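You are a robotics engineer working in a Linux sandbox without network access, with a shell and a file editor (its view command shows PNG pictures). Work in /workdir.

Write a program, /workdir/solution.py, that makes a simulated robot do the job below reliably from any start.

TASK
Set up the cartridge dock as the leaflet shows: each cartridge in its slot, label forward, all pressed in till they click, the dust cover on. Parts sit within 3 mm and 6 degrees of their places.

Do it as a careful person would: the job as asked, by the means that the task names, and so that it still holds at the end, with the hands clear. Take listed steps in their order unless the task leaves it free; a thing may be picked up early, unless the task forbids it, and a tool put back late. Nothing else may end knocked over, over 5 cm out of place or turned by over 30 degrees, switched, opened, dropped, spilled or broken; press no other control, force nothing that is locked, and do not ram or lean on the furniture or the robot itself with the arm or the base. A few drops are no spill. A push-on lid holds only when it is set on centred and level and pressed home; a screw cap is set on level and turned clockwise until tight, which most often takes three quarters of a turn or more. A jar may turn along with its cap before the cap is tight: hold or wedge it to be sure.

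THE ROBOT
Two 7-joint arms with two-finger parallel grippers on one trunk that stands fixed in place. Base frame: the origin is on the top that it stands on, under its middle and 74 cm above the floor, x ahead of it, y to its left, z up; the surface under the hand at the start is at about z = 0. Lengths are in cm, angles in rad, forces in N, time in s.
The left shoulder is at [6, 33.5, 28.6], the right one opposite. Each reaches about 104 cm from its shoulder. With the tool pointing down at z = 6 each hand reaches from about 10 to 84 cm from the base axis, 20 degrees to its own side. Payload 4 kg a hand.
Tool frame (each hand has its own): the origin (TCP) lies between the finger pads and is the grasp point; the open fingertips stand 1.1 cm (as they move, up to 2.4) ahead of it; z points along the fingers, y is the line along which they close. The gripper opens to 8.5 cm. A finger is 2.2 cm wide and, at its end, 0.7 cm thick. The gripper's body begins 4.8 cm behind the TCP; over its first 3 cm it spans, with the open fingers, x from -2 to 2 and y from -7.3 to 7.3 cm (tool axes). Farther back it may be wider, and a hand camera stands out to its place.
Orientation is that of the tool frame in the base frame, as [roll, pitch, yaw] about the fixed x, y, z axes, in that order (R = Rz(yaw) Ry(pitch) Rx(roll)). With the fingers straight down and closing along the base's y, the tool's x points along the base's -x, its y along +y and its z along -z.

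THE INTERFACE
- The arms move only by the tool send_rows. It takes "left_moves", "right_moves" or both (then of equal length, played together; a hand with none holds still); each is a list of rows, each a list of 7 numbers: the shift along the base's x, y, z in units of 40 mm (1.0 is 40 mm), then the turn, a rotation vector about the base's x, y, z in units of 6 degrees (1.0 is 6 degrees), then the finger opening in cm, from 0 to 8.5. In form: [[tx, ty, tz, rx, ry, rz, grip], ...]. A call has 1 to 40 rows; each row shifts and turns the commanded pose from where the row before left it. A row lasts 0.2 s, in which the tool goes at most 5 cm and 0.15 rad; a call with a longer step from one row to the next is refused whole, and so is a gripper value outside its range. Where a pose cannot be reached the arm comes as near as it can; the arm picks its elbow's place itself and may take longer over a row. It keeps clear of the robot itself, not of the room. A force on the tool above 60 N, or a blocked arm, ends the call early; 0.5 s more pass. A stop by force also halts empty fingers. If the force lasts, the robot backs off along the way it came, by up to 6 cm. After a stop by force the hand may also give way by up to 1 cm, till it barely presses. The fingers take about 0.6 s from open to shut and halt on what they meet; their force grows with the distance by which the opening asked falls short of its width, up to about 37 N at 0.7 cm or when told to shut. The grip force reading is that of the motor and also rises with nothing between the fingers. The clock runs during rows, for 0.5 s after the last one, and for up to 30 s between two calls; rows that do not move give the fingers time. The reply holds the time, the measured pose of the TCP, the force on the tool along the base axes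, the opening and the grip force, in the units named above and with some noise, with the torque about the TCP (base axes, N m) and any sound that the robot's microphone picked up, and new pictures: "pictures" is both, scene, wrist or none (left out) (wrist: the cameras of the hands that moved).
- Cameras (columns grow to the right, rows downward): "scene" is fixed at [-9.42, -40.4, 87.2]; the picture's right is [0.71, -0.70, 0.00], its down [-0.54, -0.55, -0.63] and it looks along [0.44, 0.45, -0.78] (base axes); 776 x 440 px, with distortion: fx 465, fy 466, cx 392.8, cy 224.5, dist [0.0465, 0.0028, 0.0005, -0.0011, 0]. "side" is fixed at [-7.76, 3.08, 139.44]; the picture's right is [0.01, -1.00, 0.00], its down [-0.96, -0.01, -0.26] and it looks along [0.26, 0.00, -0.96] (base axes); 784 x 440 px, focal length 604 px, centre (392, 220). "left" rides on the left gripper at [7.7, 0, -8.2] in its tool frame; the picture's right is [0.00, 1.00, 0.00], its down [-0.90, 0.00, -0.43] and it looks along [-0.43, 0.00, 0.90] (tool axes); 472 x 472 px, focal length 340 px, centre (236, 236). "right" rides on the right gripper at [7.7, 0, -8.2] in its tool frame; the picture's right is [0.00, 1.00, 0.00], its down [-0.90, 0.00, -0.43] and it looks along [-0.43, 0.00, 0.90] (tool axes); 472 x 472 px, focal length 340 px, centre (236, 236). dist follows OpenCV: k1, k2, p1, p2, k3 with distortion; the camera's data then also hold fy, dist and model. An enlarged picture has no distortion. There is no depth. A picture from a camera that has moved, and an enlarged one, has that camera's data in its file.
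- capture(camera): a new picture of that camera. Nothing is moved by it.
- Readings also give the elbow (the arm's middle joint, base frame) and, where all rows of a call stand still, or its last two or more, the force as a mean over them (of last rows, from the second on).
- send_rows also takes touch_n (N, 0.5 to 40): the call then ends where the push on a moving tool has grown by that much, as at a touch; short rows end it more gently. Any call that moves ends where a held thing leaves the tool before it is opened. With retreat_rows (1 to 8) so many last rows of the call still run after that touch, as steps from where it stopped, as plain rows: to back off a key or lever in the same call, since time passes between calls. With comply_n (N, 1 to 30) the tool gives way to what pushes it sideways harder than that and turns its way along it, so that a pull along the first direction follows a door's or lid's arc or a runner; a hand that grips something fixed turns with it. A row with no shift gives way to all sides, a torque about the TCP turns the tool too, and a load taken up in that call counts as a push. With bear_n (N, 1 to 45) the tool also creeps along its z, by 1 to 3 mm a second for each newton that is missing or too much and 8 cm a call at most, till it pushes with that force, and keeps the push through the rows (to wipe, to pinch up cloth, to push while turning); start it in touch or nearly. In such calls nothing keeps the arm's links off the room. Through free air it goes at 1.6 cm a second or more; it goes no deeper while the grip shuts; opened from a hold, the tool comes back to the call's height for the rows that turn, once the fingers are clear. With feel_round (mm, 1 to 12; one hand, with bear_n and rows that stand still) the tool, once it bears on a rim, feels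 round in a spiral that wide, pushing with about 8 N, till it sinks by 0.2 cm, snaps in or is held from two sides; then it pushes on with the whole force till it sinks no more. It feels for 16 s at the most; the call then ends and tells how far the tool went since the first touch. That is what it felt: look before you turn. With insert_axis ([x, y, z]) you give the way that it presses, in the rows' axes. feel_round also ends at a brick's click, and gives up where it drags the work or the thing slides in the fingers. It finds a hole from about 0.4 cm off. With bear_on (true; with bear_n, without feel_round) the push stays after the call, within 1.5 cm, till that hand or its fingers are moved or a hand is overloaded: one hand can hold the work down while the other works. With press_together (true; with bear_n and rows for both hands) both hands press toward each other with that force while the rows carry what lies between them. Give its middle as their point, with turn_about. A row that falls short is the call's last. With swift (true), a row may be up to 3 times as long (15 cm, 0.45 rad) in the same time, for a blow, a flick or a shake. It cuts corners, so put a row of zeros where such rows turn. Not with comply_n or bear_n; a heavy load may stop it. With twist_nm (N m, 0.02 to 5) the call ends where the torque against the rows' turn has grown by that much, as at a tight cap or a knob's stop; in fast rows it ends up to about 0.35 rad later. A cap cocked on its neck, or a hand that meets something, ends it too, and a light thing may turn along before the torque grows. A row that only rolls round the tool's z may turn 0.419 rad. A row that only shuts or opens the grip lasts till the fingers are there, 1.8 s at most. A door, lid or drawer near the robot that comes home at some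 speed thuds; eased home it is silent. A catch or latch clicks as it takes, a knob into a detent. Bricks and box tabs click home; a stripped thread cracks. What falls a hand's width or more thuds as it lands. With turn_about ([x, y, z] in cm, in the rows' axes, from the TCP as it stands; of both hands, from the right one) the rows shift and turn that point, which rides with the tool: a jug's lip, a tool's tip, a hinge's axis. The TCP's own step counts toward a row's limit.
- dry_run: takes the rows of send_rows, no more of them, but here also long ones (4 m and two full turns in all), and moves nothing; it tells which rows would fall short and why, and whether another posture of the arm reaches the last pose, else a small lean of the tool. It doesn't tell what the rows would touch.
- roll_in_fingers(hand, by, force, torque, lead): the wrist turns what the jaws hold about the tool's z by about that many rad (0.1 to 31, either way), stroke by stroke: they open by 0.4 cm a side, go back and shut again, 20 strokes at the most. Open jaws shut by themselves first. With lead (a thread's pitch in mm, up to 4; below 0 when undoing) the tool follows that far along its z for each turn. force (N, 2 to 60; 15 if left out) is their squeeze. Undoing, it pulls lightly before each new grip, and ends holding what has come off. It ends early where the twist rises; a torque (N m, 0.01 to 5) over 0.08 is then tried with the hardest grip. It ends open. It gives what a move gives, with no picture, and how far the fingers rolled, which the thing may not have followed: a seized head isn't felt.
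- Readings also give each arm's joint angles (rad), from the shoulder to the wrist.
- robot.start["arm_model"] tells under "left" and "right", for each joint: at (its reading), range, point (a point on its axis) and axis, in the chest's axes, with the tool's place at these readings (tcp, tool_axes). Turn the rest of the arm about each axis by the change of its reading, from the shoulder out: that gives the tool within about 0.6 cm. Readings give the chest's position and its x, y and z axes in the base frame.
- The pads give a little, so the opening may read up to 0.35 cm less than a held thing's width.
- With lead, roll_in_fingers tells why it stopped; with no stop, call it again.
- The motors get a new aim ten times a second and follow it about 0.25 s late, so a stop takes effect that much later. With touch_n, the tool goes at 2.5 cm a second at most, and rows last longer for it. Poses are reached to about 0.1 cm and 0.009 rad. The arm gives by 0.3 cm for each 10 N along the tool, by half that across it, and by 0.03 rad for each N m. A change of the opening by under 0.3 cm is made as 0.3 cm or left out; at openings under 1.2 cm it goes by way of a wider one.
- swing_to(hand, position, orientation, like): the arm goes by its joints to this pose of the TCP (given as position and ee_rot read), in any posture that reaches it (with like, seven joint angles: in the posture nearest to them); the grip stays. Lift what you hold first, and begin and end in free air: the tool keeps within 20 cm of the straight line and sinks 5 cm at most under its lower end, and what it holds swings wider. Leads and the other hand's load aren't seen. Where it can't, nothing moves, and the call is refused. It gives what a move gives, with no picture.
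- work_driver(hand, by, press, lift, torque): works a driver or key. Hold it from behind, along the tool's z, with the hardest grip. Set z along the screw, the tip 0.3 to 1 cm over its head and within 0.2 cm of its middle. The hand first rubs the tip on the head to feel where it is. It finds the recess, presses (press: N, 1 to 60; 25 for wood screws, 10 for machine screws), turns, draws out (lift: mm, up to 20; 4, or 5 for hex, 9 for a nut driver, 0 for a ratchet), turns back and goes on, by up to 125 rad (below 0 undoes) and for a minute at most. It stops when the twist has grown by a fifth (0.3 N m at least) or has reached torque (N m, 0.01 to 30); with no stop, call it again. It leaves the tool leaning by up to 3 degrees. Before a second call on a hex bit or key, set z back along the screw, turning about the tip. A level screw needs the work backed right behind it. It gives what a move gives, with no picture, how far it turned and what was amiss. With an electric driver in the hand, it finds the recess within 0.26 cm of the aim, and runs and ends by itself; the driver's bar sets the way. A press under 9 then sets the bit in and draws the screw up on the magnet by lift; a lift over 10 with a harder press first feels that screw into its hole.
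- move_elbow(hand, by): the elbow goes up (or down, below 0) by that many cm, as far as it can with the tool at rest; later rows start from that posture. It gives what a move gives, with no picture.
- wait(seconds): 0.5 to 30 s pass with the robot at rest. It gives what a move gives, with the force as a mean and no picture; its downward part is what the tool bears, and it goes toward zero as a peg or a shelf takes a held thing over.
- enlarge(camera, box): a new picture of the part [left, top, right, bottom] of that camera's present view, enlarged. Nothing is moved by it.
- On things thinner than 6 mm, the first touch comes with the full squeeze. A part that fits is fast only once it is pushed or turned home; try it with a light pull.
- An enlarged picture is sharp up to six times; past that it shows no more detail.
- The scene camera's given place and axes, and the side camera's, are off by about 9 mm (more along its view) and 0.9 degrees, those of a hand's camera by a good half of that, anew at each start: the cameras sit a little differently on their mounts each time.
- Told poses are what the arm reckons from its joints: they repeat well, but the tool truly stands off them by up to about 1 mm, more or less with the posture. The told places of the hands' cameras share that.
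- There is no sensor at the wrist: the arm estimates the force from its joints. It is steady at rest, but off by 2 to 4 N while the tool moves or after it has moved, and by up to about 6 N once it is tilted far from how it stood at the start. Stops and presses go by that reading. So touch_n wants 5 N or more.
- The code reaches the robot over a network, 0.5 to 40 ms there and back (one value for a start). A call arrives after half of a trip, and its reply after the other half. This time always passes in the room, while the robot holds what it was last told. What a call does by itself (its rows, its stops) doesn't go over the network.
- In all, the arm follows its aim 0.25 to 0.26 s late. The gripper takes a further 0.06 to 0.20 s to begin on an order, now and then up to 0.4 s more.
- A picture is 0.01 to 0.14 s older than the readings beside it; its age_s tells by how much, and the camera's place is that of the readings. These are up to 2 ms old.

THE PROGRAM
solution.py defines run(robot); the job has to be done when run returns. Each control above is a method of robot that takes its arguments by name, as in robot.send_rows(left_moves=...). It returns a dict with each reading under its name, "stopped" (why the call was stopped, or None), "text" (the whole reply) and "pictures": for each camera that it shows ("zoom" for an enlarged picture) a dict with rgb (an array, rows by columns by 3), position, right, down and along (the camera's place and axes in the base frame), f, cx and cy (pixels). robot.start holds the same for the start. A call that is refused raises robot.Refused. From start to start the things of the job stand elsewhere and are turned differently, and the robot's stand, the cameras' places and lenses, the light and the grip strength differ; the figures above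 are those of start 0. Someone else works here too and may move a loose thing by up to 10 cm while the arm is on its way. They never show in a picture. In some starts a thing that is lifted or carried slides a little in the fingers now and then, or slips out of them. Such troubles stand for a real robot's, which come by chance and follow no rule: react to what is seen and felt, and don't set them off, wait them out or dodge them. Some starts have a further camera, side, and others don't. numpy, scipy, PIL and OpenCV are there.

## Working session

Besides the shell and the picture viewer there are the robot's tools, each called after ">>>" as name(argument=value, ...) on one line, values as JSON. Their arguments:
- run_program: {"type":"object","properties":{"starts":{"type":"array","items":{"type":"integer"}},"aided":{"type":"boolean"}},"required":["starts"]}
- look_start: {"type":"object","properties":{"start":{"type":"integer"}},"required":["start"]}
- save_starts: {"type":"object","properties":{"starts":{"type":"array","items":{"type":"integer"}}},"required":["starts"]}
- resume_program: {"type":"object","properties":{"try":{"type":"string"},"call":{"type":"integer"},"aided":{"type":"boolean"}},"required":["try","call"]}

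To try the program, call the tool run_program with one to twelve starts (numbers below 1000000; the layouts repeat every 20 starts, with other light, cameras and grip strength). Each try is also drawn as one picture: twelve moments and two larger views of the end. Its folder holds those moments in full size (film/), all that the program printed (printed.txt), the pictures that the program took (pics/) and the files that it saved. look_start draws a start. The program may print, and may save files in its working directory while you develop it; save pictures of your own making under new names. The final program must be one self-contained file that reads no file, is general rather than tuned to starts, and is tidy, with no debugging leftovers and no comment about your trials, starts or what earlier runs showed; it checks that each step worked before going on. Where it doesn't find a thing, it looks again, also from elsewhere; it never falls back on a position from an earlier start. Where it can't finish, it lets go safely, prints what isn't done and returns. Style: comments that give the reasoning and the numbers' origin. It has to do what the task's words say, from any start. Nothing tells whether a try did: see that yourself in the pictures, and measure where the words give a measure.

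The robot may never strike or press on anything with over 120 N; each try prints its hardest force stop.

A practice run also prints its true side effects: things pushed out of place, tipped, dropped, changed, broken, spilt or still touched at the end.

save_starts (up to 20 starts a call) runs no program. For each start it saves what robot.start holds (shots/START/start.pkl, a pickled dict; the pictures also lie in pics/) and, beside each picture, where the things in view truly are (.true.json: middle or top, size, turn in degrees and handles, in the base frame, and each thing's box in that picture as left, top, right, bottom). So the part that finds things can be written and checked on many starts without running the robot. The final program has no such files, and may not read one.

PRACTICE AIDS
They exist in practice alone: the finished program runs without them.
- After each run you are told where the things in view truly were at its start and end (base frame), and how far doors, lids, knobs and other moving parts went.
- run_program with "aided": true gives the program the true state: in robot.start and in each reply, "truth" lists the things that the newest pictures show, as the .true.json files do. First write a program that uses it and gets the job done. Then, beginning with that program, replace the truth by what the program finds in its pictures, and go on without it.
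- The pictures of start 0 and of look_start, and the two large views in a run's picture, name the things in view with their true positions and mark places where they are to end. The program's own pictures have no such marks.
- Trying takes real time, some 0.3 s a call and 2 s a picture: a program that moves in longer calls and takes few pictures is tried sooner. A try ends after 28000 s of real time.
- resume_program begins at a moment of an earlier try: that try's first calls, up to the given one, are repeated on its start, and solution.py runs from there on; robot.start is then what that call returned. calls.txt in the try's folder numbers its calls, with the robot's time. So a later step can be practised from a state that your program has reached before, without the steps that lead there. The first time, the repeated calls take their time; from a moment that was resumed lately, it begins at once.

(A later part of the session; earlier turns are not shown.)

```bash
cd /workdir && wc -l src/*.py && cat mk.sh && cat dbg.py && cat src/70_looks.py
```

```text
    21 src/00_head.py
    70 src/10_geom.py
    80 src/20_kin.py
    74 src/30_body.py
   282 src/40_arms.py
   174 src/45_things.py
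   137 src/50_views.py
   159 src/55_fit.py
   296 src/60_scene.py
   210 src/70_looks.py
   192 src/80_plans.py
   252 src/90_work.py
  1947 total
cat src/*.py > k.py; cat src/*.py dbg.py > solution.py; cp solution.py kd.py; python -c "import kd"


# ---- development only
import pickle, time, traceback
class Tape:
    def __init__(s, robot):
        s.r, s.Refused, s.start, s.fh = robot, robot.Refused, robot.start, open('tape.pkl', 'wb'); s.put(dict(robot.start, pictures={}))
    def put(s, x): pickle.dump(x, s.fh); s.fh.flush()
    def __getattr__(s, name):
        def f(**k):
            try: o = getattr(s.r, name)(**k)
            except s.Refused as e:
                s.put((name, k, str(e))); raise
            c = dict(o); c['pictures'] = {n: dict(p, rgb=cv2.imencode('.png', p['rgb'])[1]) for n, p in (o.get('pictures') or {}).items()}
            s.put((name, k, c)); return o
        return f
def tkey(p): return {'knob': 'selector knob', 'dock': 'cartridge dock'}.get(p.name, p.name.replace(' cartridge', ' design cartridge') if p.name.endswith(' cartridge') else p.name)
CHAOS = 0.2
class Dbg(Worker):
    out = None
    def __init__(s, robot):
        s.truth, s.n, s.t, s.depth_, s.f, s.cpu = {}, 0, 0, 0, s.out or open('log.txt', 'w'), time.process_time(); s.maxf = 0
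        super().__init__(robot); s.drops = {}; s.rng = np.random.default_rng(int(np.abs(robot.start['left_joint angles']).sum() * 1000 + 10 * np.abs(robot.start['right_position']).sum()))
    def log(s, *a): print(f'{s.n:4d} {s.t:6.1f} c{time.process_time()-s.cpu:4.0f}', '  ' * s.depth_, *a, file=s.f, flush=True)
    def swing_leg(s, arm, a, b):
        p = arm.held
        if p and s.drops.get(p.name, 0) < (2 if p.name == 'knob' else 1) and s.rng.random() < CHAOS * (0.6 if 'cart' in p.name else 1.5):
            s.drops[p.name] = s.drops.get(p.name, 0) + 1
            Worker.swing_leg(s, arm, a, a + s.rng.uniform(.1, 1) * (b - a))
            s.log('CHAOS drop', p.name, p.pose[:3, 3].round(1))
            s.rows(arm, opening=arm.gap + 2, still=5); s.rows(arm, opening=0, still=3)
            s.log('CHAOS: still held?')
        return Worker.swing_leg(s, arm, a, b)
    def err(s, p):
        t = s.truth.get(tkey(p))
        if p.pose is None: return 'none'
        if not t or t['n'] < s.n - 1: return f'at {apply(p.pose, getattr(p, "middle", np.zeros(3))).round(1).tolist()}'
        if p.name == 'dock': return f"err {np.round(p.pose[:2, 3] - t['centre'][:2], 2).tolist()} yaw {np.degrees(np.arctan2(p.pose[1,0], p.pose[0,0])):.1f}/{t['yaw']}"
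        yaw = (np.degrees(np.arctan2(p.pose[1, 1], p.pose[0, 1])) - t['yaw'] + 90) % 180 - 90
        return f"true {t['centre']} t{t.get('tilt',0)} err {np.round(apply(p.pose, p.middle) - t['centre'], 2).tolist()} t{angle_between(p.pose[:3, 2], Z) - t.get('tilt',0):.1f} y{0 if p.name == 'knob' else yaw:.1f}"
    def call(s, c, **k):
        try: o = super().call(c, **k)
        except Refusal as e:
            s.n += 1; s.log('REFUSED', str(e)[:160]); raise
        s.n += 1; s.t = o.get('time_s', s.t)
        tr = o.get('truth') or []
        for t in tr['things'] if isinstance(tr, dict) else tr: s.truth[t['name']] = dict(t, n=s.n)
        heard = [l for l in o['text'].splitlines() if l.startswith('heard')]
        a = s.left if 'left_moves' in k or k.get('hand') == 'left' else s.right
        if o.get('stopped') or heard: s.log('!!', 'touch' if 'as much as was asked' in str(o.get('stopped')) else 'sank' if 'it sank' in str(o.get('stopped')) else str(o.get('stopped'))[:120], *heard, a.force.round(0).tolist(), a.gap, f'proud {(a.held.pose - s.scene.dock.pose @ a.held.goals[0])[2, 3]:.2f}' if a.held else '')
        if 'feel_round' in k: s.log('FEEL', [l for l in o['text'].splitlines() if 'first touch' in l])
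        if c == 'swing_to':
            a = s.left if k['hand'] == 'left' else s.right
            if np.abs(a.q - k['like']).max() > 0.15: s.log('posture differs', (a.q - k['like']).round(2))
        return o
def _wrap(name):
    def f(s, *a, **k):
        d = [x.name for x in a if hasattr(x, 'name')]
        part = next((x for x in a if isinstance(x, Part)), None) or next((x.held for x in a if isinstance(x, Arm)), None)
        if name == 'take': d.append(f'w{a[2].width:.1f} play{a[3]} tilt{tilt_of(a[1].pose @ a[4]):.0f} area{a[2].contact(a[4][None])[0][0]:.2f}')
        quiet = name in ('look_at_grip', 'confirm', 'measure_grip', 'let_go')
        g0 = a[0].grip if name == 'measure_grip' else None; e0 = s.err(part) if g0 is not None else ''
        if not quiet: s.log(name, *d)
        s.depth_ += 1
        try: r = getattr(Worker, name)(s, *a, **k)
        except Setback as e:
            s.log('SETBACK in', name, str(e)[:200], s.err(part) if part else ''); raise
        finally: s.depth_ -= 1
        if name in ('locate', 'confirm'): s.log(name, '->', s.err(part))
        if name == 'take': s.log('   gap', a[0].gap, 'force', a[0].force.round(1))
        if name == 'measure_grip': s.log(name, '-> slid', np.round(apart(np.linalg.inv(g0), np.linalg.inv(a[0].grip)), 2), 'same' if g0 is a[0].grip else '', e0, '=>', s.err(part).split('err')[-1])
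        if name == 'let_go' and part: s.log(name, 'off dock', np.min([apart(part.pose, s.scene.dock.pose @ g) for g in part.goals], axis=0).round(2))
        if name == 'get_bearings': s.log('dock', s.err(s.scene.dock), [a.offset.round(2).tolist() for a in s.arms], len(s.scene.holders), 'unfound', [p.name for p in s.scene.parts if p.pose is None], 'leaflet', s.scene.leaflet.pose is not None)
        return r
    setattr(Dbg, name, f)
for _n in 'get_bearings locate take hand_over set_down insert press check_dock confirm measure_grip look_at_grip let_go refind_dock recover survey finish'.split(): _wrap(_n)
_run, _Worker = run, Worker
def run(robot):
    tape = Tape(robot); w = Dbg(tape)
    try:
        try:
            with contextlib.redirect_stdout(w.f): w.work()
        finally: w.finish()
        print('undone', [p.name for p in w.scene.parts if p.seat is None], 'setbacks', [p.setbacks for p in w.scene.parts], 'time', round(w.t), 'cpu', round(time.process_time() - w.cpu))
    except Exception:
        print(traceback.format_exc()[-1200:])


# ----------------------------------------------------------------------------- looking
# The line of gaze in the tool frame. It runs 14 degrees above the camera's axis, through the middle of
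# that part of the picture which the fingers leave free.
GAZE = shift((7.7, 0, -8.2)) @ turn(Y, -11.5) @ turn(Z, 90)
COMPASS = np.pad(circle(8), ((0, 0), (0, 1)))
# Places to look at for the left hand (x, y, lean along x); the right hand takes them mirrored. From 38 cm a
# picture covers 50 by 33 cm, so each spot shows in three of them, from different sides.
SURVEY = ((33, 41, 0.25), (30, 28, -0.2), (31, 15, 0.2), (30, 3, -0.2))
OUTSKIRTS = ((48, 48, 0.4), (30, 52, 0), (18, 46, -0.3), (16, 20, -0.5), (16, 6, -0.3), (46, 8, 0.5), (50, 30, 0.4))
# Till the table has been seen, the hands keep over the height of the tallest loose thing and off the far
# edge, where the leaflet stands. After that, a swing still keeps over whatever may lie about unseen.
UNSEEN = [block((8, 66), (-60, 60), (0, 8)), (shift((57, 0, 13.3)) @ turn(Y, 27), (1, 120, 30))]
CLUTTER = block((8, 66), (-60, 60), (0, 5.5))


class Looker(Mover):
    """Takes pictures with the hand cameras and keeps the scene up to date."""

    def __init__(self, robot):
        super().__init__(robot, self.tall_things)
        self.scene = Scene()

    def tall_things(self, arm):
        if self.scene.board.pose is None:
            return [TABLE, *UNSEEN]
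        tall = [(T, size) for T, size in self.scene.boxes((arm.held,)) if T[2, 3] + np.abs(T[2, :3]) @ size / 2 > 5.5]
        return [TABLE, CLUTTER, *tall, *(UNSEEN[1:] if self.scene.leaflet.pose is None else ())]

    def snap(self, arm):
        self.call("wait", seconds=0.5)      # a picture is older than its readings, so the arm has to be still
        return View(self.call("capture", camera=arm.name)["pictures"][arm.name], arm)

    def viewpoints(self, arm, target, alongs, distance, rights):
        """The postures from which the camera has a free sight of the target: (cost, posture, along, right)."""
        found = []
        for along in unit(alongs):
            eye, short = target - distance * along, target - 3.5 * along
            sight = np.array(string_of_balls(eye + 5 * along, short, 1.5, 8))
            if (hidden(eye, short[None], self.scene.boxes((arm.held, arm.other.held)))[0]
                    or gap_to_balls(sight, arm.other.behind_fingers(arm.other.q)) < 0):
                continue
            for right in rights:
                option = self.posture(arm, frame(cross(along, right), along, eye) @ np.linalg.inv(GAZE))
                if option and gap_to_balls(sight, np.vstack([arm.balls(option[0][None])[0][0], arm.foot, MAST])) > 0:
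                    found.append((option[1], option[0], along, right))
        return sorted(found, key=lambda option: option[0])

    def look(self, arm, options):
        """Takes a picture from the first of these viewpoints that can be reached: (view, along, right) or None."""
        for _, q, along, right in options[:3]:
            if self.travel(arm, q):
                if not arm.held:
                    self.fingers(arm, 8.5)
                return self.snap(arm), along, right
        return None

    def survey(self, places):
        views = []
        for arm in self.arms:
            self.rest(arm.other)
            for x, y, lean in places:
                target = np.array([x, y * arm.side, 0])
                options = (self.viewpoints(arm, target, [lean * X - Z], 38, (X, -X))
                           or self.viewpoints(arm, target, 0.3 * COMPASS - Z, 34, COMPASS[::2]))
                if seen := self.look(arm, options):
                    views.append(seen[0])
        return views

    def inspect(self, target, distance):
        """Three pictures of a place, from directions 30 degrees or more apart."""
        views, used = [], []
        arms = sorted(self.arms, key=lambda arm: (arm.held is not None, -arm.side * target[1]))
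        # Near the robot's feet and the leaflet, the usual lean of 24 degrees may be out of reach.
        for arm, leans, rights in [(arm, *choice) for arm in arms
                                   for choice in (((0.45,), COMPASS[::2]), ((0.15, 0.45, 0.9), COMPASS[1::2]))]:
            while len(views) < 3:
                self.rest(arm.other)
                alongs = [lean * way - Z for lean in leans for way in COMPASS]
                alongs = [along for along in alongs if all(angle_between(along, old) > 30 for old in used)]
                seen = alongs and self.look(arm, self.viewpoints(arm, target, alongs, distance, rights))
                if not seen:
                    break
                views.append(seen[0])
                used.append(seen[1])
        return views

    def get_bearings(self):
        """Surveys the table, calibrates both cameras on the dock and finds the things."""
        views = self.survey(SURVEY)
        for arm in self.arms:
            own = [view for view in views if view.arm is arm]
            if not own:
                raise Setback(f"the {arm.name} camera had no view of the table")
            arm.white = balance(own)
        for view in views:
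            view.develop()
        dock = self.scene.find_dock(views)
        if dock is None:
            views += self.survey(OUTSKIRTS)
            dock = self.scene.find_dock(views)
        if dock is None:
            raise Setback("the dock was not found")
        # A picture from above, one from aslant and one turned half round tell the camera's errors from the dock's place.
        for arm in self.arms[::-1]:
            self.rest(arm.other)
            rights = (X, -X)
            for along in (-Z, 0.5 * X - Z, -Z):
                if seen := self.look(arm, self.viewpoints(arm, dock[:3, 3], [along], 20, (Y, -Y) if along[0] else rights)):
                    views.append(seen[0])
                    rights = rights if along[0] else (-seen[2],)
        self.scene.dock.pose = dock
        calibrate(self.scene.dock, views)
        if support(self.scene.dock, self.scene.dock.pose, views)[0] < 0.5:
            raise Setback("the pictures of the dock do not agree")
        self.scene.find_board(views)
        self.scene.find_leaflet(views)
        for part, places in self.scene.review(views).items():
            part.hint = places[0] if places else dock[:3, 3]

    def locate(self, part):
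        """Measures a part from close by; if it is not where it was, looks round there and then everywhere."""
        visited, surveys = [], [SURVEY, OUTSKIRTS]
        places = [] if part.hint is None else [part.hint]
        for _ in range(9):
            places = [place for place in places if all(np.linalg.norm((place - old)[:2]) > 3 for old in visited)]
            close = part.pose is not None or bool(visited)
            if part.pose is not None or places:
                target = part.pose[:3, 3] if part.pose is not None else places.pop(0)
                views = self.inspect(target, 23 if close else 32)
                visited.append(target if close else np.full(3, 999.0))
            elif surveys:
                target, views = None, self.survey(surveys.pop(0))
            else:
                break
            places = self.scene.review(views, target).get(part, [])[:2] + places if views else places
            if part.pose is not None and target is not None and close:
                if part.views[0] not in views:      # neither found nor plainly gone
                    part.pose = None
                elif np.linalg.norm(part.pose[:3, 3] - target) < 6:
                    return
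        part.pose = part.hint = None
        raise Setback(f"the {part.name} was not found")

    def refind_dock(self):
        for views in (lambda: self.inspect(self.scene.dock.pose[:3, 3], 36), lambda: self.survey(SURVEY)):
            views = views()
            if self.scene.follow_dock(views):
                return
            T = self.scene.find_dock(views)
            if T is not None and self.scene.follow_dock(views, T, (1.5, 1.0, 0.6, 0.4, 0.2, 0.15)):
                return
        raise Setback("the dock was not found again")

    def confirm(self, part, view):
        """Checks that a part and its neighbours are still where they were, and sharpens its pose."""
        blockers = self.scene.blockers(part, part.pose)
        alone = fit(part, part.pose, [view], (0.5, 0.3, 0.2), blockers, free=(0, 1, 5))
        share, count = support(part, alone, [view], blockers)
        moved = [other for other in self.scene.loose() if other.pose is not None
                 and apart(other.pose, part.pose)[0] < 15 and self.scene.missing(other, [view])]
        if apart(alone, part.pose)[0] > 0.45 or (share < 0.3 and count > 25):
            moved.append(part)
        # One view may be deceived by gloss; what was then found in the same place again is not doubted twice.
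        moved = [other for other in moved if other.doubted is None or apart(other.doubted, other.pose)[0] > 0.6]
        for other in moved:
            other.doubted = other.pose
        if moved:
            raise Setback(f"the {moved[0].name} is not where it was")
        part.views = part.views[-4:] + [view]
        part.pose = fit(part, part.pose, part.views, (0.3, 0.2, 0.15), blockers)
        self.scene.settle(part, part.views, blockers)

    def measure_grip(self, arm, view, edge_on=False):
        """Measures how a part sits in a hand. Tells whether it showed plainly.

        The pads centre it and square it, but leave it free to slide and to turn between them. A view that
        has it edge-on does not tell how far away it is.
        """
        part, axes = arm.held, arm.tool[:3, :3]
        blockers = self.scene.blockers(part, part.pose)
        slides = np.array([arm.tool @ shift((x, 0, z)) @ turn(Y, angle) for x in np.arange(-1.2, 1.3, 0.3)
                           for z in np.arange(-1.2, 2.2, 0.3) for angle in range(-40, 41, 8)]) @ np.linalg.inv(arm.grip)
        guesses = part.pose, slides[evidence(part, slides, [view], blockers)[0].argmax()]
        poses = [fit(part, T, [view], (0.5, 0.3, 0.2, 0.15), blockers, (0, 2, 4), axes) for T in guesses]
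        stayed, slid = (self.scene.rate(part, T, [view], blockers) for T in poses)
        if stayed or slid:
            T = poses[1] if slid > 1.25 * stayed else poses[0]
            sight = unit(T[:3, 3] - view.eye) * edge_on
            part.pose = shift(sight * (sight @ (part.pose - T)[:3, 3])) @ T
            arm.grip = np.linalg.solve(part.pose, arm.tool)
        return bool(stayed or slid)

    def look_at_grip(self, arm):
        """The other hand looks at the held part from the side."""
        target = apply(arm.held.pose, arm.held.middle)
        options = []
        # The finger's links hide the part from more than 40 degrees above. Near and square on is best.
        for side, yaw, lean, distance in itertools.product((1, -1), (-45, -20, 20, 45), (0.4, 0.7), (21, 27)):
            along = apply(turn(Z, yaw), side * arm.tool[:3, 1]) - lean * Z
            options += [(cost + distance / 8 + abs(yaw) / 50 + lean, *rest)
                        for cost, *rest in self.viewpoints(arm.other, target, [along], distance, COMPASS[::2])]
        options.sort(key=lambda option: option[0])
        for _ in range(2):
            seen = self.look(arm.other, options)
            if not seen or self.measure_grip(arm, seen[0]):
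                break
            options = [option for option in options if angle_between(option[2], seen[1]) > 20]
        self.rest(arm.other)
```

```bash
cd /workdir && cat src/90_work.py
```

```text
# ----------------------------------------------------------------------------- doing the job
TOUCH = 8       # N; the force reading is off by up to 4 N while the tool moves
PRESS = 25      # N; the latches take at less, and the fingers hold more
TRIES = 12      # setbacks allowed for each part


def clicked(reply):
    return any(line.startswith("heard") and ("snap" in line or "click" in line) for line in reply["text"].splitlines())


class Worker(Planner):
    """Brings the parts home one by one. Each step is chosen from the present state, so any step can be redone."""

    def hold(self, arm, part, pinch, grip):
        if part.arm:
            part.arm.held = None
        part.arm, arm.held, arm.pinch, arm.grip = arm, part, pinch, grip

    def let_go(self, arm):
        """Opens the fingers and backs out along them."""
        if arm.held:
            arm.held.arm, arm.held = None, None
        arm.way_out = backed(arm.tool, STANDOFF)
        self.fingers(arm, arm.pinch.width + PLAY)
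        self.back_out(arm)

    def back_out(self, arm):
        if arm.way_out is not None:
            goal, arm.way_out = arm.way_out, None
            self.rows(arm, goal, step=1.5)

    def take(self, arm, part, pinch, play, grip, other=None):
        """Goes in to a part, on the table or in the other hand, and closes the fingers on it."""
        tool = part.pose @ grip
        way = self.reach_in(arm, tool, -STANDOFF * tool[:3, 2], pinch.width + play, other, margin=0.5)
        if not way:
            raise Setback(f"the {arm.name} hand cannot reach the {part.name}")
        self.swing(arm, way[0])
        self.fingers(arm, pinch.width + play)
        arm.way_out = arm.tool
        for distance in (3.5, 3):
            view = self.snap(arm)
            if part.arm is None:
                self.confirm(part, view)
            elif part.shows_to == "other":
                self.measure_grip(part.arm, view, edge_on=True)
            # The table's height is known better than the part's, so the fingertips are kept off it.
            fingers = place_balls(part.pose @ grip, hand_balls(round(pinch.width, 1)))
            lift = shift(max(0.2 - gap_to_boxes(fingers, [TABLE, *self.scene.board.boxes()]), 0) * Z)
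            tool = lift @ part.pose @ grip
            self.line(arm, backed(tool, distance), step=1.0, touch_n=TOUCH)
        self.line(arm, tool, step=0.5, touch_n=TOUCH)
        # The pads centre and square the part, so only the depth that was reached counts.
        grip = np.linalg.solve(part.pose, backed(tool, (tool - arm.tool)[:3, 3] @ tool[:3, 2]))
        self.rows(arm, opening=0, still=3)
        if abs(arm.gap - pinch.width) > 0.35:
            gap = arm.gap
            self.fingers(arm, pinch.width + play)
            raise Setback(f"the fingers closed to {gap:.1f} cm instead of {pinch.width:.1f} cm")
        self.hold(arm, part, pinch, grip)

    def pick(self, part, plan):
        _, arm, pinch, play, grip = plan
        self.rest(arm.other)
        self.take(arm, part, pinch, play, grip)
        part.taken_at = part.setbacks
        arm.way_out = shift(STANDOFF * Z) @ arm.tool
        for goal in part.goals:
            # What already stands in its place is pressed again, not pulled: it may be latched after all.
            off = np.linalg.solve(self.scene.dock.pose @ goal, part.pose)
            if np.linalg.norm(off[:2, 3]) < 0.5 and off[2, 3] < part.travel + 0.3 and apart(off, np.eye(4))[1] < 12:
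                return self.press(arm, goal, again=True)
        if self.rows(arm, shift(2.5 * Z) @ arm.tool, step=0.5, touch_n=2 * TOUCH)["stopped"]:
            self.let_go(arm)
            raise Setback(f"the {part.name} did not come up")
        self.line(arm, arm.way_out, step=1.5)
        arm.way_out = None

    def fetch(self, part):
        """Picks a part up, or else the loose neighbour that is in the fingers' way, and sets that aside."""
        self.locate(part)
        for other in self.scene.loose():
            if other.pose is None and other.hint is not None:
                with contextlib.suppress(Setback):
                    self.locate(other)
        if part.pose is None:
            return
        plan = self.plan_pick(part)
        if plan:
            return self.pick(part, plan)
        others = [other for other in self.scene.loose() if other is not part and other.pose is not None]
        for other in sorted(others, key=lambda other: gap_to_boxes(np.append(part.pose[:3, 3], 0)[None], other.boxes()))[:3]:
            if self.plan_pick(part, without=(other,)):
                self.locate(other)
                if plan := self.plan_pick(other, aside=True):
                    self.pick(other, plan)
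                    return self.set_down(other.arm, part.hint if part.pose is None else part.pose[:3, 3])
        # The holders round it are looked for afresh, in case one of them was a shadow.
        self.scene.holders = [holder for holder in self.scene.holders if apart(holder.pose, part.pose)[0] > 8]
        raise Setback(f"there is no room for the fingers round the {part.name}")

    def hand_over(self, giver, plan):
        (_, pinch, grip, q), part, taker = plan, giver.held, giver.other
        self.rest(taker)
        self.swing(giver, q)
        self.take(taker, part, pinch, PLAY, grip, giver.behind_fingers(giver.q))
        taker.way_out = None
        self.let_go(giver)
        self.rest(giver)

    def set_down(self, arm, away_from=None):
        plan = self.plan_set_down(arm, away_from)
        if not plan:
            raise Setback(f"there is no place to set the {arm.held.name} down")
        self.rest(arm.other)
        self.swing(arm, plan[1])
        arm.way_out, tool = arm.tool, plan[0] @ arm.grip
        self.line(arm, shift(3 * Z) @ tool, step=1.0, touch_n=TOUCH)
        self.rows(arm, shift(-0.1 * Z) @ tool, step=0.3, touch_n=6)
        self.let_go(arm)

    def insert(self, arm, plan):
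        (_, goal, q), part = plan, arm.held
        self.rest(arm.other)
        self.swing(arm, q)
        if part.shows_to == "other":
            self.look_at_grip(arm)
        view = self.snap(arm)
        if part.shows_to == "own":
            self.measure_grip(arm, view)
        if not self.scene.follow_dock([view]):
            planned = self.scene.dock.pose
            self.refind_dock()
            if apart(planned, self.scene.dock.pose)[0] > 0.5:
                return
            self.rest(arm.other)
            self.swing(arm, q)
        if not np.isfinite(self.seating_cost(part, arm.pinch, arm.grip[None], goal)[0]):
            return
        tool = self.scene.dock.pose @ goal @ arm.grip
        arm.way_out = shift(STANDOFF * Z) @ tool
        self.line(arm, arm.way_out)
        self.line(arm, shift((part.travel + 1.5) * Z) @ tool, step=1.0, touch_n=TOUCH)
        self.line(arm, shift((part.travel + 0.4) * Z) @ tool, step=0.4, touch_n=TOUCH)
        self.press(arm, goal)

    def press(self, arm, goal, again=False):
        """Presses the part home, and lets go only if it went home. A part that is pressed again may not click again."""
        part = arm.held

        def proud():
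            return (part.pose - self.scene.dock.pose @ goal)[2, 3]

        def sink(beyond_home, step, force):
            return self.rows(arm, shift(-(proud() + beyond_home) * Z) @ arm.tool, step=step, touch_n=force)

        # Only what stops at the mouth feels round for it; a part that is in already would drag the dock about.
        replies = [sink(0.4, 0.2, TOUCH)]
        if proud() > max(part.travel - 0.4, part.travel / 2):
            replies.append(self.rows(arm, still=2, bear_n=PRESS, feel_round=min(4 + 2 * part.misses, 8), insert_axis=[0, 0, -1]))
        # The arm gives by 0.75 cm under the press, and the part may have slid in the fingers.
        if proud() < part.travel - 0.15 and not any(map(clicked, replies)):
            replies.append(sink(1.3, 0.15, PRESS if part.clicks else 2 * TOUCH))
        if not any(map(clicked, replies)) and (proud() > 0.25 or (part.clicks and not again)):
            part.misses += 1
            raise Setback(f"the {part.name} did not go home")
        part.seat = goal
        self.let_go(arm)
        self.scene.move_dock(self.scene.dock.pose)

    def check_dock(self):
        """Looks the dock over; a part that is not in its place counts as loose again."""
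        views = self.inspect(self.scene.dock.pose[:3, 3] + 3 * Z, 26)
        if not self.scene.follow_dock(views):
            self.refind_dock()
            views = self.inspect(self.scene.dock.pose[:3, 3] + 3 * Z, 26)
        seated = [part for part in self.scene.parts if part.seat is not None]
        covered = self.scene.cover in seated
        for part in seated[-1:] if covered else seated:
            T = fit(part, part.pose, views, (0.6, 0.4, 0.3, 0.2, 0.15), self.scene.blockers(part, part.pose))
            # A plug that is out of its latch stands 0.9 cm proud; a cover with one side on the rim, 0.25 cm.
            if apart(T, part.pose)[0] > (0.65 if part.clicks else 0.22) or self.scene.missing(part, views):
                part.seat, part.pose = None, T
                raise Setback(f"the {part.name} is not in its place")

    def step(self, part):
        """Does the next thing that this part needs."""
        for arm in self.arms:
            if arm.held and arm.held is not part:
                return self.set_down(arm)
        arm = part.arm
        if arm is None:
            if part is self.scene.cover:
                self.check_dock()
            return self.fetch(part)
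        # After two setbacks the grip is suspect, and the part is taken afresh.
        if part.setbacks >= part.taken_at + 2:
            return self.set_down(arm)
        direct = self.plan_seating(arm, part, arm.pinch, arm.grip)
        if not direct or direct[0] > HANDOVER + 3:
            if meeting := self.plan_handover(arm):
                return self.hand_over(arm, meeting)
        return self.insert(arm, direct) if direct else self.set_down(arm)

    def recover(self):
        """Takes stock after a setback and brings both hands into free air."""
        self.call("wait", seconds=1.0)
        for arm in self.arms:
            self.back_out(arm)

    def attempt(self, action, *arguments):
        """Runs a step; tells whether it went through."""
        try:
            action(*arguments)
            return True
        except Setback as setback:
            print(f"Setback: {setback}.")
            with contextlib.suppress(Setback):
                self.recover()
            return False

    def work(self):
        if not any(self.attempt(self.get_bearings) for _ in range(3)):
            return
        for _ in range(150):
            part = next((part for part in self.scene.parts if part.seat is None), None)
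            if part is None:
                if self.attempt(self.check_dock):
                    return
            elif not self.attempt(self.step, part):
                part.setbacks += 1
                if part.setbacks > TRIES:
                    return

    def finish(self):
        """Leaves nothing in the hands and both hands clear."""
        for arm in self.arms:
            if arm.held:
                any(self.attempt(self.set_down, arm) or not arm.held for _ in range(2))
            self.attempt(self.rest, arm)


def run(robot):
    worker = Worker(robot)
    try:
        worker.work()
    finally:
        worker.finish()
    undone = [part.name for part in worker.scene.parts if part.seat is None]
    print("Not done: " + ", ".join(undone) + "." if undone else "The dock is set up.")
```

```bash
cd /workdir && cat src/00_head.py src/10_geom.py src/30_body.py src/45_things.py
```

```text
"""Sets up the cartridge dock as its leaflet shows.

The leaflet's order is: the back row (purple, yellow, green), the front row (red, blue, orange), the link
stick, the selector knob and the dust cover.

The hand cameras survey the table and are calibrated on the dock. Each part is then measured from close by,
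by fitting its model to the edges in three pictures, and taken by a grip for which there is room. A part that
lies down goes to the other hand, or is stood up on the board, so that it can be pressed in from above with its
label forward. Over the dock, the grip and the dock are measured once more, and the part is let go only when it
has clicked home. Whatever does not work out raises a Setback, after which the program looks again and goes on
from the state that it finds.
"""
import contextlib
import functools
import itertools

import cv2
import numpy as np
from scipy import ndimage
from scipy.spatial.distance import cdist
from scipy.spatial.transform import Rotation as Rot

# ----------------------------------------------------------------------------- geometry
# Poses are 4 x 4 matrices, lengths are in cm, and angles are in degrees unless they are joint angles.
X, Y, Z = np.eye(3)


def unit(v):
    v = np.asarray(v, float)
    return v / (np.linalg.norm(v, axis=-1, keepdims=True) + 1e-12)


def cross(a, b):
    """As np.cross, which is slow on small arrays."""
    return a[..., [1, 2, 0]] * b[..., [2, 0, 1]] - a[..., [2, 0, 1]] * b[..., [1, 2, 0]]


def pose(R=None, p=(0, 0, 0)):
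    T = np.eye(4)
    if R is not None:
        T[:3, :3] = R
    T[:3, 3] = p
    return T


def shift(v):
    return pose(None, v)


def turn(axis, degrees):
    return pose(Rot.from_rotvec(unit(axis) * np.radians(degrees)).as_matrix())


def twist(d):
    """A small change of pose: a shift in cm, then a rotation vector in rad."""
    return pose(Rot.from_rotvec(d[3:6]).as_matrix(), d[:3])


def frame(y, z, p=(0, 0, 0)):
    """The pose at p with this z axis and with its y axis as near to y as can be."""
    z = unit(z)
    x = unit(cross(y, z))
    return pose(np.column_stack([x, cross(z, x), z]), p)


def apply(T, points):
    return np.asarray(points, float) @ T[:3, :3].T + T[:3, 3]


def angle_between(a, b):
    return float(np.degrees(np.arccos(np.clip(unit(a) @ unit(b), -1, 1))))


def yaw_of(T):
    return float(np.degrees(np.arctan2(T[1, 0], T[0, 0])))


def apart(A, B):
    """How far two poses differ, in cm and in degrees."""
    cosine = (np.trace(A[:3, :3].T @ B[:3, :3]) - 1) / 2
    return float(np.linalg.norm(A[:3, 3] - B[:3, 3])), float(np.degrees(np.arccos(np.clip(cosine, -1, 1))))


def circle(count):
    angles = np.arange(count) * 2 * np.pi / count
    return np.column_stack([np.cos(angles), np.sin(angles)])


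def corners(centre, size):
    return np.array(centre, float) + np.array(list(itertools.product((-.5, .5), repeat=3))) * size


# ----------------------------------------------------------------------------- clearance
# What moves is a set of balls (x, y, z, radius); what stands still is a list of boxes (pose, size).
def tip_ahead(opening):
    """How far the fingertips stand ahead of the TCP: they ride on 5.7 cm links, 1.1 cm open, 2.4 cm shut."""
    return float(np.sqrt(5.7 ** 2 - (opening / 2 - 0.55) ** 2) - 3.28)


def string_of_balls(a, b, radius, count):
    return [[*p, radius] for p in np.linspace(a, b, count)]


FINGER_BALLS = 45      # each finger's share of hand_balls: 29 for its blade, then 16 for its links
COARSE = np.r_[6:FINGER_BALLS:2, FINGER_BALLS + 6:2 * FINGER_BALLS:2, 2 * FINGER_BALLS:105]     # enough for wide gaps


@functools.lru_cache(maxsize=None)
def hand_balls(opening):
    """The hand in its tool frame, traced from pictures that one hand took of the other."""
    y, tip = opening / 2, tip_ahead(opening)
    finger = [[x, y + dy, tip - 0.1, 0.1] for x in (-1, 0, 1) for dy in (0.1, 0.58)]
    finger += [[x, y + 0.34, tip - z, 0.34] for x in (-0.76, 0, 0.76) for z in (0.4, 1.0, 1.7, 2.5, 3.4)]
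    finger += [[x, y + 0.9, tip - z, 0.42] for x in (-0.4, 0.4) for z in (1.1, 1.9, 2.8, 3.7)]
    for x in (-1, 1):
        finger += string_of_balls((0.8 * x, y + 2.3, tip - 5.1), (0.8 * x, 5.7 + min(y, 2) / 3, -6.8 - y / 2), 0.75, 4)
        finger += string_of_balls((0.9 * x, y + 0.8, tip - 4.5), (1.3 * x, 1.3, -8.5), 0.75, 4)
    palm = [[0, -1, -6.7, 1.9], [0, 1, -6.7, 1.9], [0, -2.4, -8.6, 2.1], [0, 2.4, -8.6, 2.1], [-4.3, 0, -10, 2.3]]
    wrist = string_of_balls((0, 0, -12.5), (0, 0, -24.5), 4.1, 5)
    cameras = [[8, 0, -9.6, 2], [5.3, 0, -11.4, 1]] + string_of_balls((5.8, -3, -15.6), (5.8, 3, -15.6), 2.3, 3)
    return np.vstack([finger, np.array(finger) * [1, -1, 1, 1], palm, wrist, cameras])


def place_balls(T, balls):
    """The balls at each of the poses T."""
    centres = balls[:, :3] @ np.swapaxes(T[..., :3, :3], -1, -2) + T[..., None, :3, 3]
    return np.concatenate([centres, np.broadcast_to(balls[:, 3:], centres.shape[:-1] + (1,))], axis=-1)


def link_balls(joints):
    """Upper arm and forearm; their housings are 4.6 cm in radius and bulge to 6.2 cm at the joints."""
    shoulder, elbow, wrist = joints[:, None, 1], joints[:, None, 3], joints[:, None, 5]
    s = np.linspace(0, 1, 9)[:, None]
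    centres = np.concatenate([shoulder + s * (elbow - shoulder), elbow + s[1:] * (wrist - elbow)], axis=1)
    radii = np.array([6.2, 5.6, 5, 5, 5, 5, 5, 5.6, 6.2, 5.6, 5, 4.6, 4.4, 4.4, 4.6, 5.2, 5.8])
    return np.concatenate([centres, np.tile(radii[:, None], (len(joints), 1, 1))], axis=2)


def gap_to_boxes(balls, boxes):
    """For each set of balls, the least gap to any box; below 0 they overlap."""
    centres, distance = np.ascontiguousarray(balls[..., :3].reshape(-1, 3).T), 99.0
    for T, size in boxes:
        out = np.abs(T[:3, :3].T @ (centres - T[:3, 3:])) - np.reshape(size, (3, 1)) / 2
        distance = np.minimum(distance, np.sqrt((np.maximum(out, 0) ** 2).sum(axis=0)) + np.minimum(out.max(axis=0), 0))
    return (distance - balls[..., 3].ravel()).reshape(balls.shape[:-1]).min(axis=-1)


def gap_to_balls(balls, others):
    """For each set of balls, the least gap to any of the other balls."""
    distance = (cdist(others[:, :3], balls[..., :3].reshape(-1, 3)) - others[:, 3:]).min(axis=0)
    return (distance.reshape(balls.shape[:-1]) - balls[..., 3]).min(axis=-1)


def block(x, y, z):
    """The upright box that spans these ranges."""
    return shift(np.mean([x, y, z], axis=1)), np.ptp([x, y, z], axis=1)


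# The work cell round the robot's stand, at its tightest: the wall ahead, the wall on the right, the shelf
# with its lamp, and the foot of the camera mast between the arms.
TABLE = block((-50, 100), (-100, 100), (-20, 0))
ROOM = [block((69, 99), (-99, 99), (0, 199)), block((-99, 99), (-99, -61.5), (0, 199)),
        block((47, 99), (-99, 99), (72, 199)), block((-5, 5), (-5, 5), (0, 8)), block((-11, 7.5), (-2.8, 2.8), (7, 11.5))]
MAST = np.array(string_of_balls((-1, 0, 10), (-17, 0, 78), 2.6, 24))


# ----------------------------------------------------------------------------- the things of the job
# All sizes were measured in enlarged hand-camera pictures and by closing the fingers on the parts.
class Solid:
    """A convex piece of a thing, in one material: a box with rounded edges, or a cylinder round z."""

    def __init__(self, centre, size, tone, bevel=0.0, cylinder=False):
        self.tone, self.size, self.cylinder = tone, np.array(size, float), cylinder
        self.box = shift(centre), self.size
        if cylinder:
            vertices = [(*p, z) for p in circle(32) * size[0] / 2 for z in (-size[2] / 2, size[2] / 2)]
        else:
            signs, inner = corners((0, 0, 0), 2), corners((0, 0, 0), self.size - 2 * np.asarray(bevel))
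            outwards = unit(list(itertools.product((0, 1), repeat=3))[1:])
            vertices = (inner[:, None] + signs[:, None] * outwards * bevel).reshape(-1, 3)
        self.vertices = np.unique(np.round(vertices, 4), axis=0) + centre
        # Spots on the surface, about half a centimetre apart; each normal is as long as its spot's area.
        spots, normals = [], []
        for axis, sign in itertools.product(range(3), (-1, 1)):
            counts = np.clip(np.round(self.size / 0.5), 1, 12).astype(int)
            counts[axis] = 1
            face = (np.indices(counts).reshape(3, -1).T + 0.5) / counts - 0.5
            face[:, axis] = sign / 2
            spots.append(face * self.size)
            normals += [sign * np.eye(3)[axis] * np.delete(self.size, axis).prod() / len(face)] * len(face)
        spots, normals = np.vstack(spots), np.array(normals)
        if cylinder:
            spots[:, :2] = unit(spots[:, :2]) * np.abs(spots[:, :2]).max(axis=1, keepdims=True)
            side = normals[:, 2] == 0
            normals[side, :2] = unit(spots[side, :2]) * np.linalg.norm(normals[side], axis=1, keepdims=True)
        wanted = np.linalg.norm(normals, axis=1) > 0
        self.spots, self.normals = spots[wanted] + centre, normals[wanted]
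        # Each face reaches to the middle of the rounding at its edges.
        self.faces = [(normal, corners(centre, self.size - 0.6 * np.asarray(bevel))[corners((0, 0, 0), 2) @ normal > 0])
                      for normal in (X, -X, Y, -Y, Z, -Z)]
        if cylinder:
            self.faces = [(normal, self.vertices[(self.vertices - centre) @ normal > 0]) for normal in (Z, -Z)]


QUARTER_TURNS = [pose(R) for R in Rot.create_group("O").as_matrix().round()]


class Thing:
    """A thing made of solids, the first being its body, and of flat marks on that body."""

    def __init__(self, name, solids, marks=(), outlined=1):
        self.name, self.solids, self.marks = name, solids, marks
        self.body = solids[0]
        self.outlined = solids[:outlined]       # the solids whose outlines give its pose
        for mark in marks:
            if mark.tone != "pit":
                bare = gap_to_boxes(np.pad(self.body.spots, ((0, 0), (0, 1)))[:, None], [mark.box]) > 0.15
                self.body.spots, self.body.normals = self.body.spots[bare], self.body.normals[bare]
        # The turns that leave the body's outline as it is; the other solids and the marks tell them apart.
        self.twins = np.array([T for T in QUARTER_TURNS if np.allclose(np.abs(T[:3, :3]) @ self.body.size, self.body.size)])
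        self.vertices = np.vstack([solid.vertices for solid in solids])
        self.pose = None        # where it is believed to be
        self.views = []         # the pictures that this belief rests on

    def boxes(self, T=None, opaque=False):
        T = self.pose if T is None else T
        return [(T @ solid.box[0], solid.size) for solid in self.solids
                if solid.tone != "hole" and not (opaque and solid.tone == "glass")]

    def lowest(self, T):
        return (self.vertices @ np.swapaxes(T[..., 2:3, :3], -1, -2))[..., 0].min(axis=-1) + T[..., 2, 3]


BOARD_TOP, HOLDER_TOP, DECK = 0.9, 2.0, 4.3
# The dock's frame lies in the middle of its deck, with x to the back and y to the left.
SLOTS = [(x, 2.4 + y, 0) for x in (2.3, -2.3) for y in (5.4, 0, -5.4)]
LINK, SHAFT, RIM = (3.0, -9.4, 0), (-2.8, -9.4, 0), (0, 2.4, 0)


def make_dock():
    holes = [Solid(slot, (1.08, 3.48, 0), "hole") for slot in SLOTS] + [Solid(LINK, (0.53, 1.28, 0), "hole")]
    rim = [Solid(np.add(RIM, (5.05 * side, 0, 0.25)), (0.3, 17.9, 0.5), None) for side in (-1, 1)]
    rim += [Solid(np.add(RIM, (0, 8.8 * side, 0.25)), (10.4, 0.3, 0.5), None) for side in (-1, 1)]
    # As the light falls, the white ends at the deck's top face or takes in its sides; so both are outlined.
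    deck = [Solid((0, 0, -depth / 2), (12, 24, depth), "white", (0.9, 0.9, 0.05)) for depth in (0.1, 1.5)]
    return Thing("dock", [*deck, *holes, *rim, Solid((0, 0, -2.45), (12, 24, 1.9), None),
                          Solid(np.add(SHAFT, 0.6 * Z), (0.6, 0.6, 1.2), None)], outlined=9)


def make_board():
    return Thing("board", [Solid((0, 0, -BOARD_TOP / 2), (32, 66, BOARD_TOP), "board")])


def make_leaflet():
    """An A3 sheet on a stand; its frame lies in the middle of the foot of its face, with z up the face."""
    return Thing("leaflet", [Solid((0, 0, 14.85), (0, 42, 29.7), "white"), Solid((3.2, 0, 14.85), (6, 42, 29.7), None)])


def make_holder(size):
    return Thing("holder", [Solid((0, 0, (BOARD_TOP - HOLDER_TOP) / 2), (*size, HOLDER_TOP - BOARD_TOP), "black")])


class Pinch:
    """Two opposite faces of a part for the fingers to close on, with the grips (tool poses) that do so."""

    def __init__(self, T, section, width, cost=0):
        """T lies midway between the faces, with y across them; section is their size along its x and z."""
        self.width, self.area, self.cost = width, section[0] * section[1], cost
        counts = np.ceil(np.array(section) / 0.25).astype(int)
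        cells = ((np.indices(counts).reshape(2, -1).T + 0.5) / counts - 0.5) * section
        self.spots = apply(T, np.insert(cells, 1, 0, axis=1))
        grips = []
        for angle in range(0, 360, 15):
            R = turn(Y, angle)
            across, deep = np.abs(R[:3:2, :3:2]) @ section / 2
            reach = int(max(across - 0.4, 0) / 0.5)
            grips += [T @ R @ shift((i * 0.5, 0, depth - deep - tip_ahead(width)))
                      for i in range(-reach, reach + 1) for depth in (0.7, 1.0, 1.3, 1.7, 2.1, 2.5)]
        grips = np.vstack([grips, grips @ turn(Z, 180)])
        self.grips = grips[self.contact(grips)[0] > 0.25]

    def contact(self, grips):
        """For each grip: the area under a pad (2.2 by 3.7 cm) as a share of a good one, and that area's middle."""
        local = (self.spots - grips[:, None, :3, 3]) @ grips[:, :3, :3]
        under = (np.abs(local[..., 0]) < 1.1) & (np.abs(local[..., 2] - tip_ahead(self.width) + 1.9) < 1.8)
        share = under.mean(axis=1) * self.area / min(self.area, 4)
        return np.minimum(share, 1), under @ self.spots / np.maximum(under.sum(axis=1, keepdims=True), 1)


class Part(Thing):
    """A thing that goes on to the dock. Its frame lies in the middle of its body and is turned as in the dock."""

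    def __init__(self, name, solids, marks, outlined, pinches, place, travel, turns=(0,), clicks=True, shows_to="other"):
        super().__init__(name, solids, marks, outlined)
        self.pinches, self.clicks = pinches, clicks
        # Which hand's camera can measure it between the fingers. Those hide the knob from the side and the
        # stick altogether, while the hand's own camera sees the flat things too much edge-on.
        self.shows_to = shows_to
        self.goals = [shift(place) @ turn(Z, angle) for angle in turns]     # in the dock's frame
        self.travel = travel    # how far it sinks from the first touch till it is home
        self.middle = (self.vertices.min(axis=0) + self.vertices.max(axis=0)) / 2
        self.balls = np.array([[*(T[:3, 3] + size * share), 0.5] for T, size in self.boxes(np.eye(4))
                               for share in itertools.product(*(np.linspace(-0.5, 0.5, int(n / 2.5) + 2) for n in size))])
        self.hint = None        # where to look first while its pose is not known
        self.doubted = None     # the last pose at which a picture failed to show it
        self.arm = None         # the arm that holds it
        self.seat = None        # its pose in the dock's frame, once it is home
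        self.misses = 0         # presses that did not bring it home
        self.setbacks = 0
        self.taken_at = 0       # the count of setbacks when it was last picked up


def plug_pinches(body, plug):
    """Across the faces, across the edges, or from the top to the plug's end; 1.5 mm of each edge is rounded."""
    x, y, z = body
    return [Pinch(turn(Z, 90), (y - 0.3, z - 0.3), x), Pinch(np.eye(4), (x - 0.3, z - 0.3), y),
            Pinch(shift(-plug[2] / 2 * Z) @ turn(X, 90), plug[:2], z + plug[2], cost=3)]


def make_parts():
    """The parts in the leaflet's order: the back row, the front row, the link stick, the knob, the cover."""
    parts = []
    body, plug = (1.6, 4.2, 4.2), (1.0, 3.4, 1.4)
    pinches = plug_pinches(body, plug)
    for colour, slot in zip(("purple", "yellow", "green", "red", "blue", "orange"), SLOTS):
        label, strip = Solid((-0.8, 0, 0), (0, 3.4, 3.2), "pale"), Solid((-0.35, 0, 2.1), (0.4, 3.4, 0), "pale")
        parts.append(Part(colour + " cartridge", [Solid((0, 0, 0), body, colour, 0.15), Solid(-2.8 * Z, plug, "black")],
                          [label, strip], 2, pinches, slot + 2.1 * Z, 1.4))
    body, plug = (0.9, 1.8, 3.2), (0.45, 1.2, 1.4)
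    parts.append(Part("link stick", [Solid((0, 0, 0), body, "pink", 0.15), Solid(-2.3 * Z, plug, "metal")], [], 1,
                      plug_pinches(body, plug), LINK + 1.6 * Z, 1.4, shows_to=None))
    # The knob has a round hole and no pointer, so it may go on at any turn.
    pinches = [Pinch(turn(Z, yaw), (0.8, 1.8), 2.7) for yaw in range(0, 180, 20)] + [Pinch(turn(X, 90), (2, 2), 1.8)]
    parts.append(Part("knob", [Solid((0, 0, 0), (2.7, 2.7, 1.8), "black", cylinder=True)], [Solid(-0.9 * Z, (0.4, 0.4, 0), "pit")],
                      1, pinches, SHAFT + 1.0 * Z, 1.1, range(0, 360, 20), shows_to="own"))
    # The cover's body is its handle; its clear box stands inside the dock's rim.
    parts.append(Part("dust cover", [Solid((0, 0, 0), (1.4, 3.6, 2), "black", 0.3), Solid(-3.4 * Z, (9.6, 17, 4.8), "glass")],
                      [], 2, [Pinch(turn(Z, 90), (3.1, 1.7), 1.4)], RIM + 5.8 * Z, 0.5, (0, 180), clicks=False))
    return parts
```

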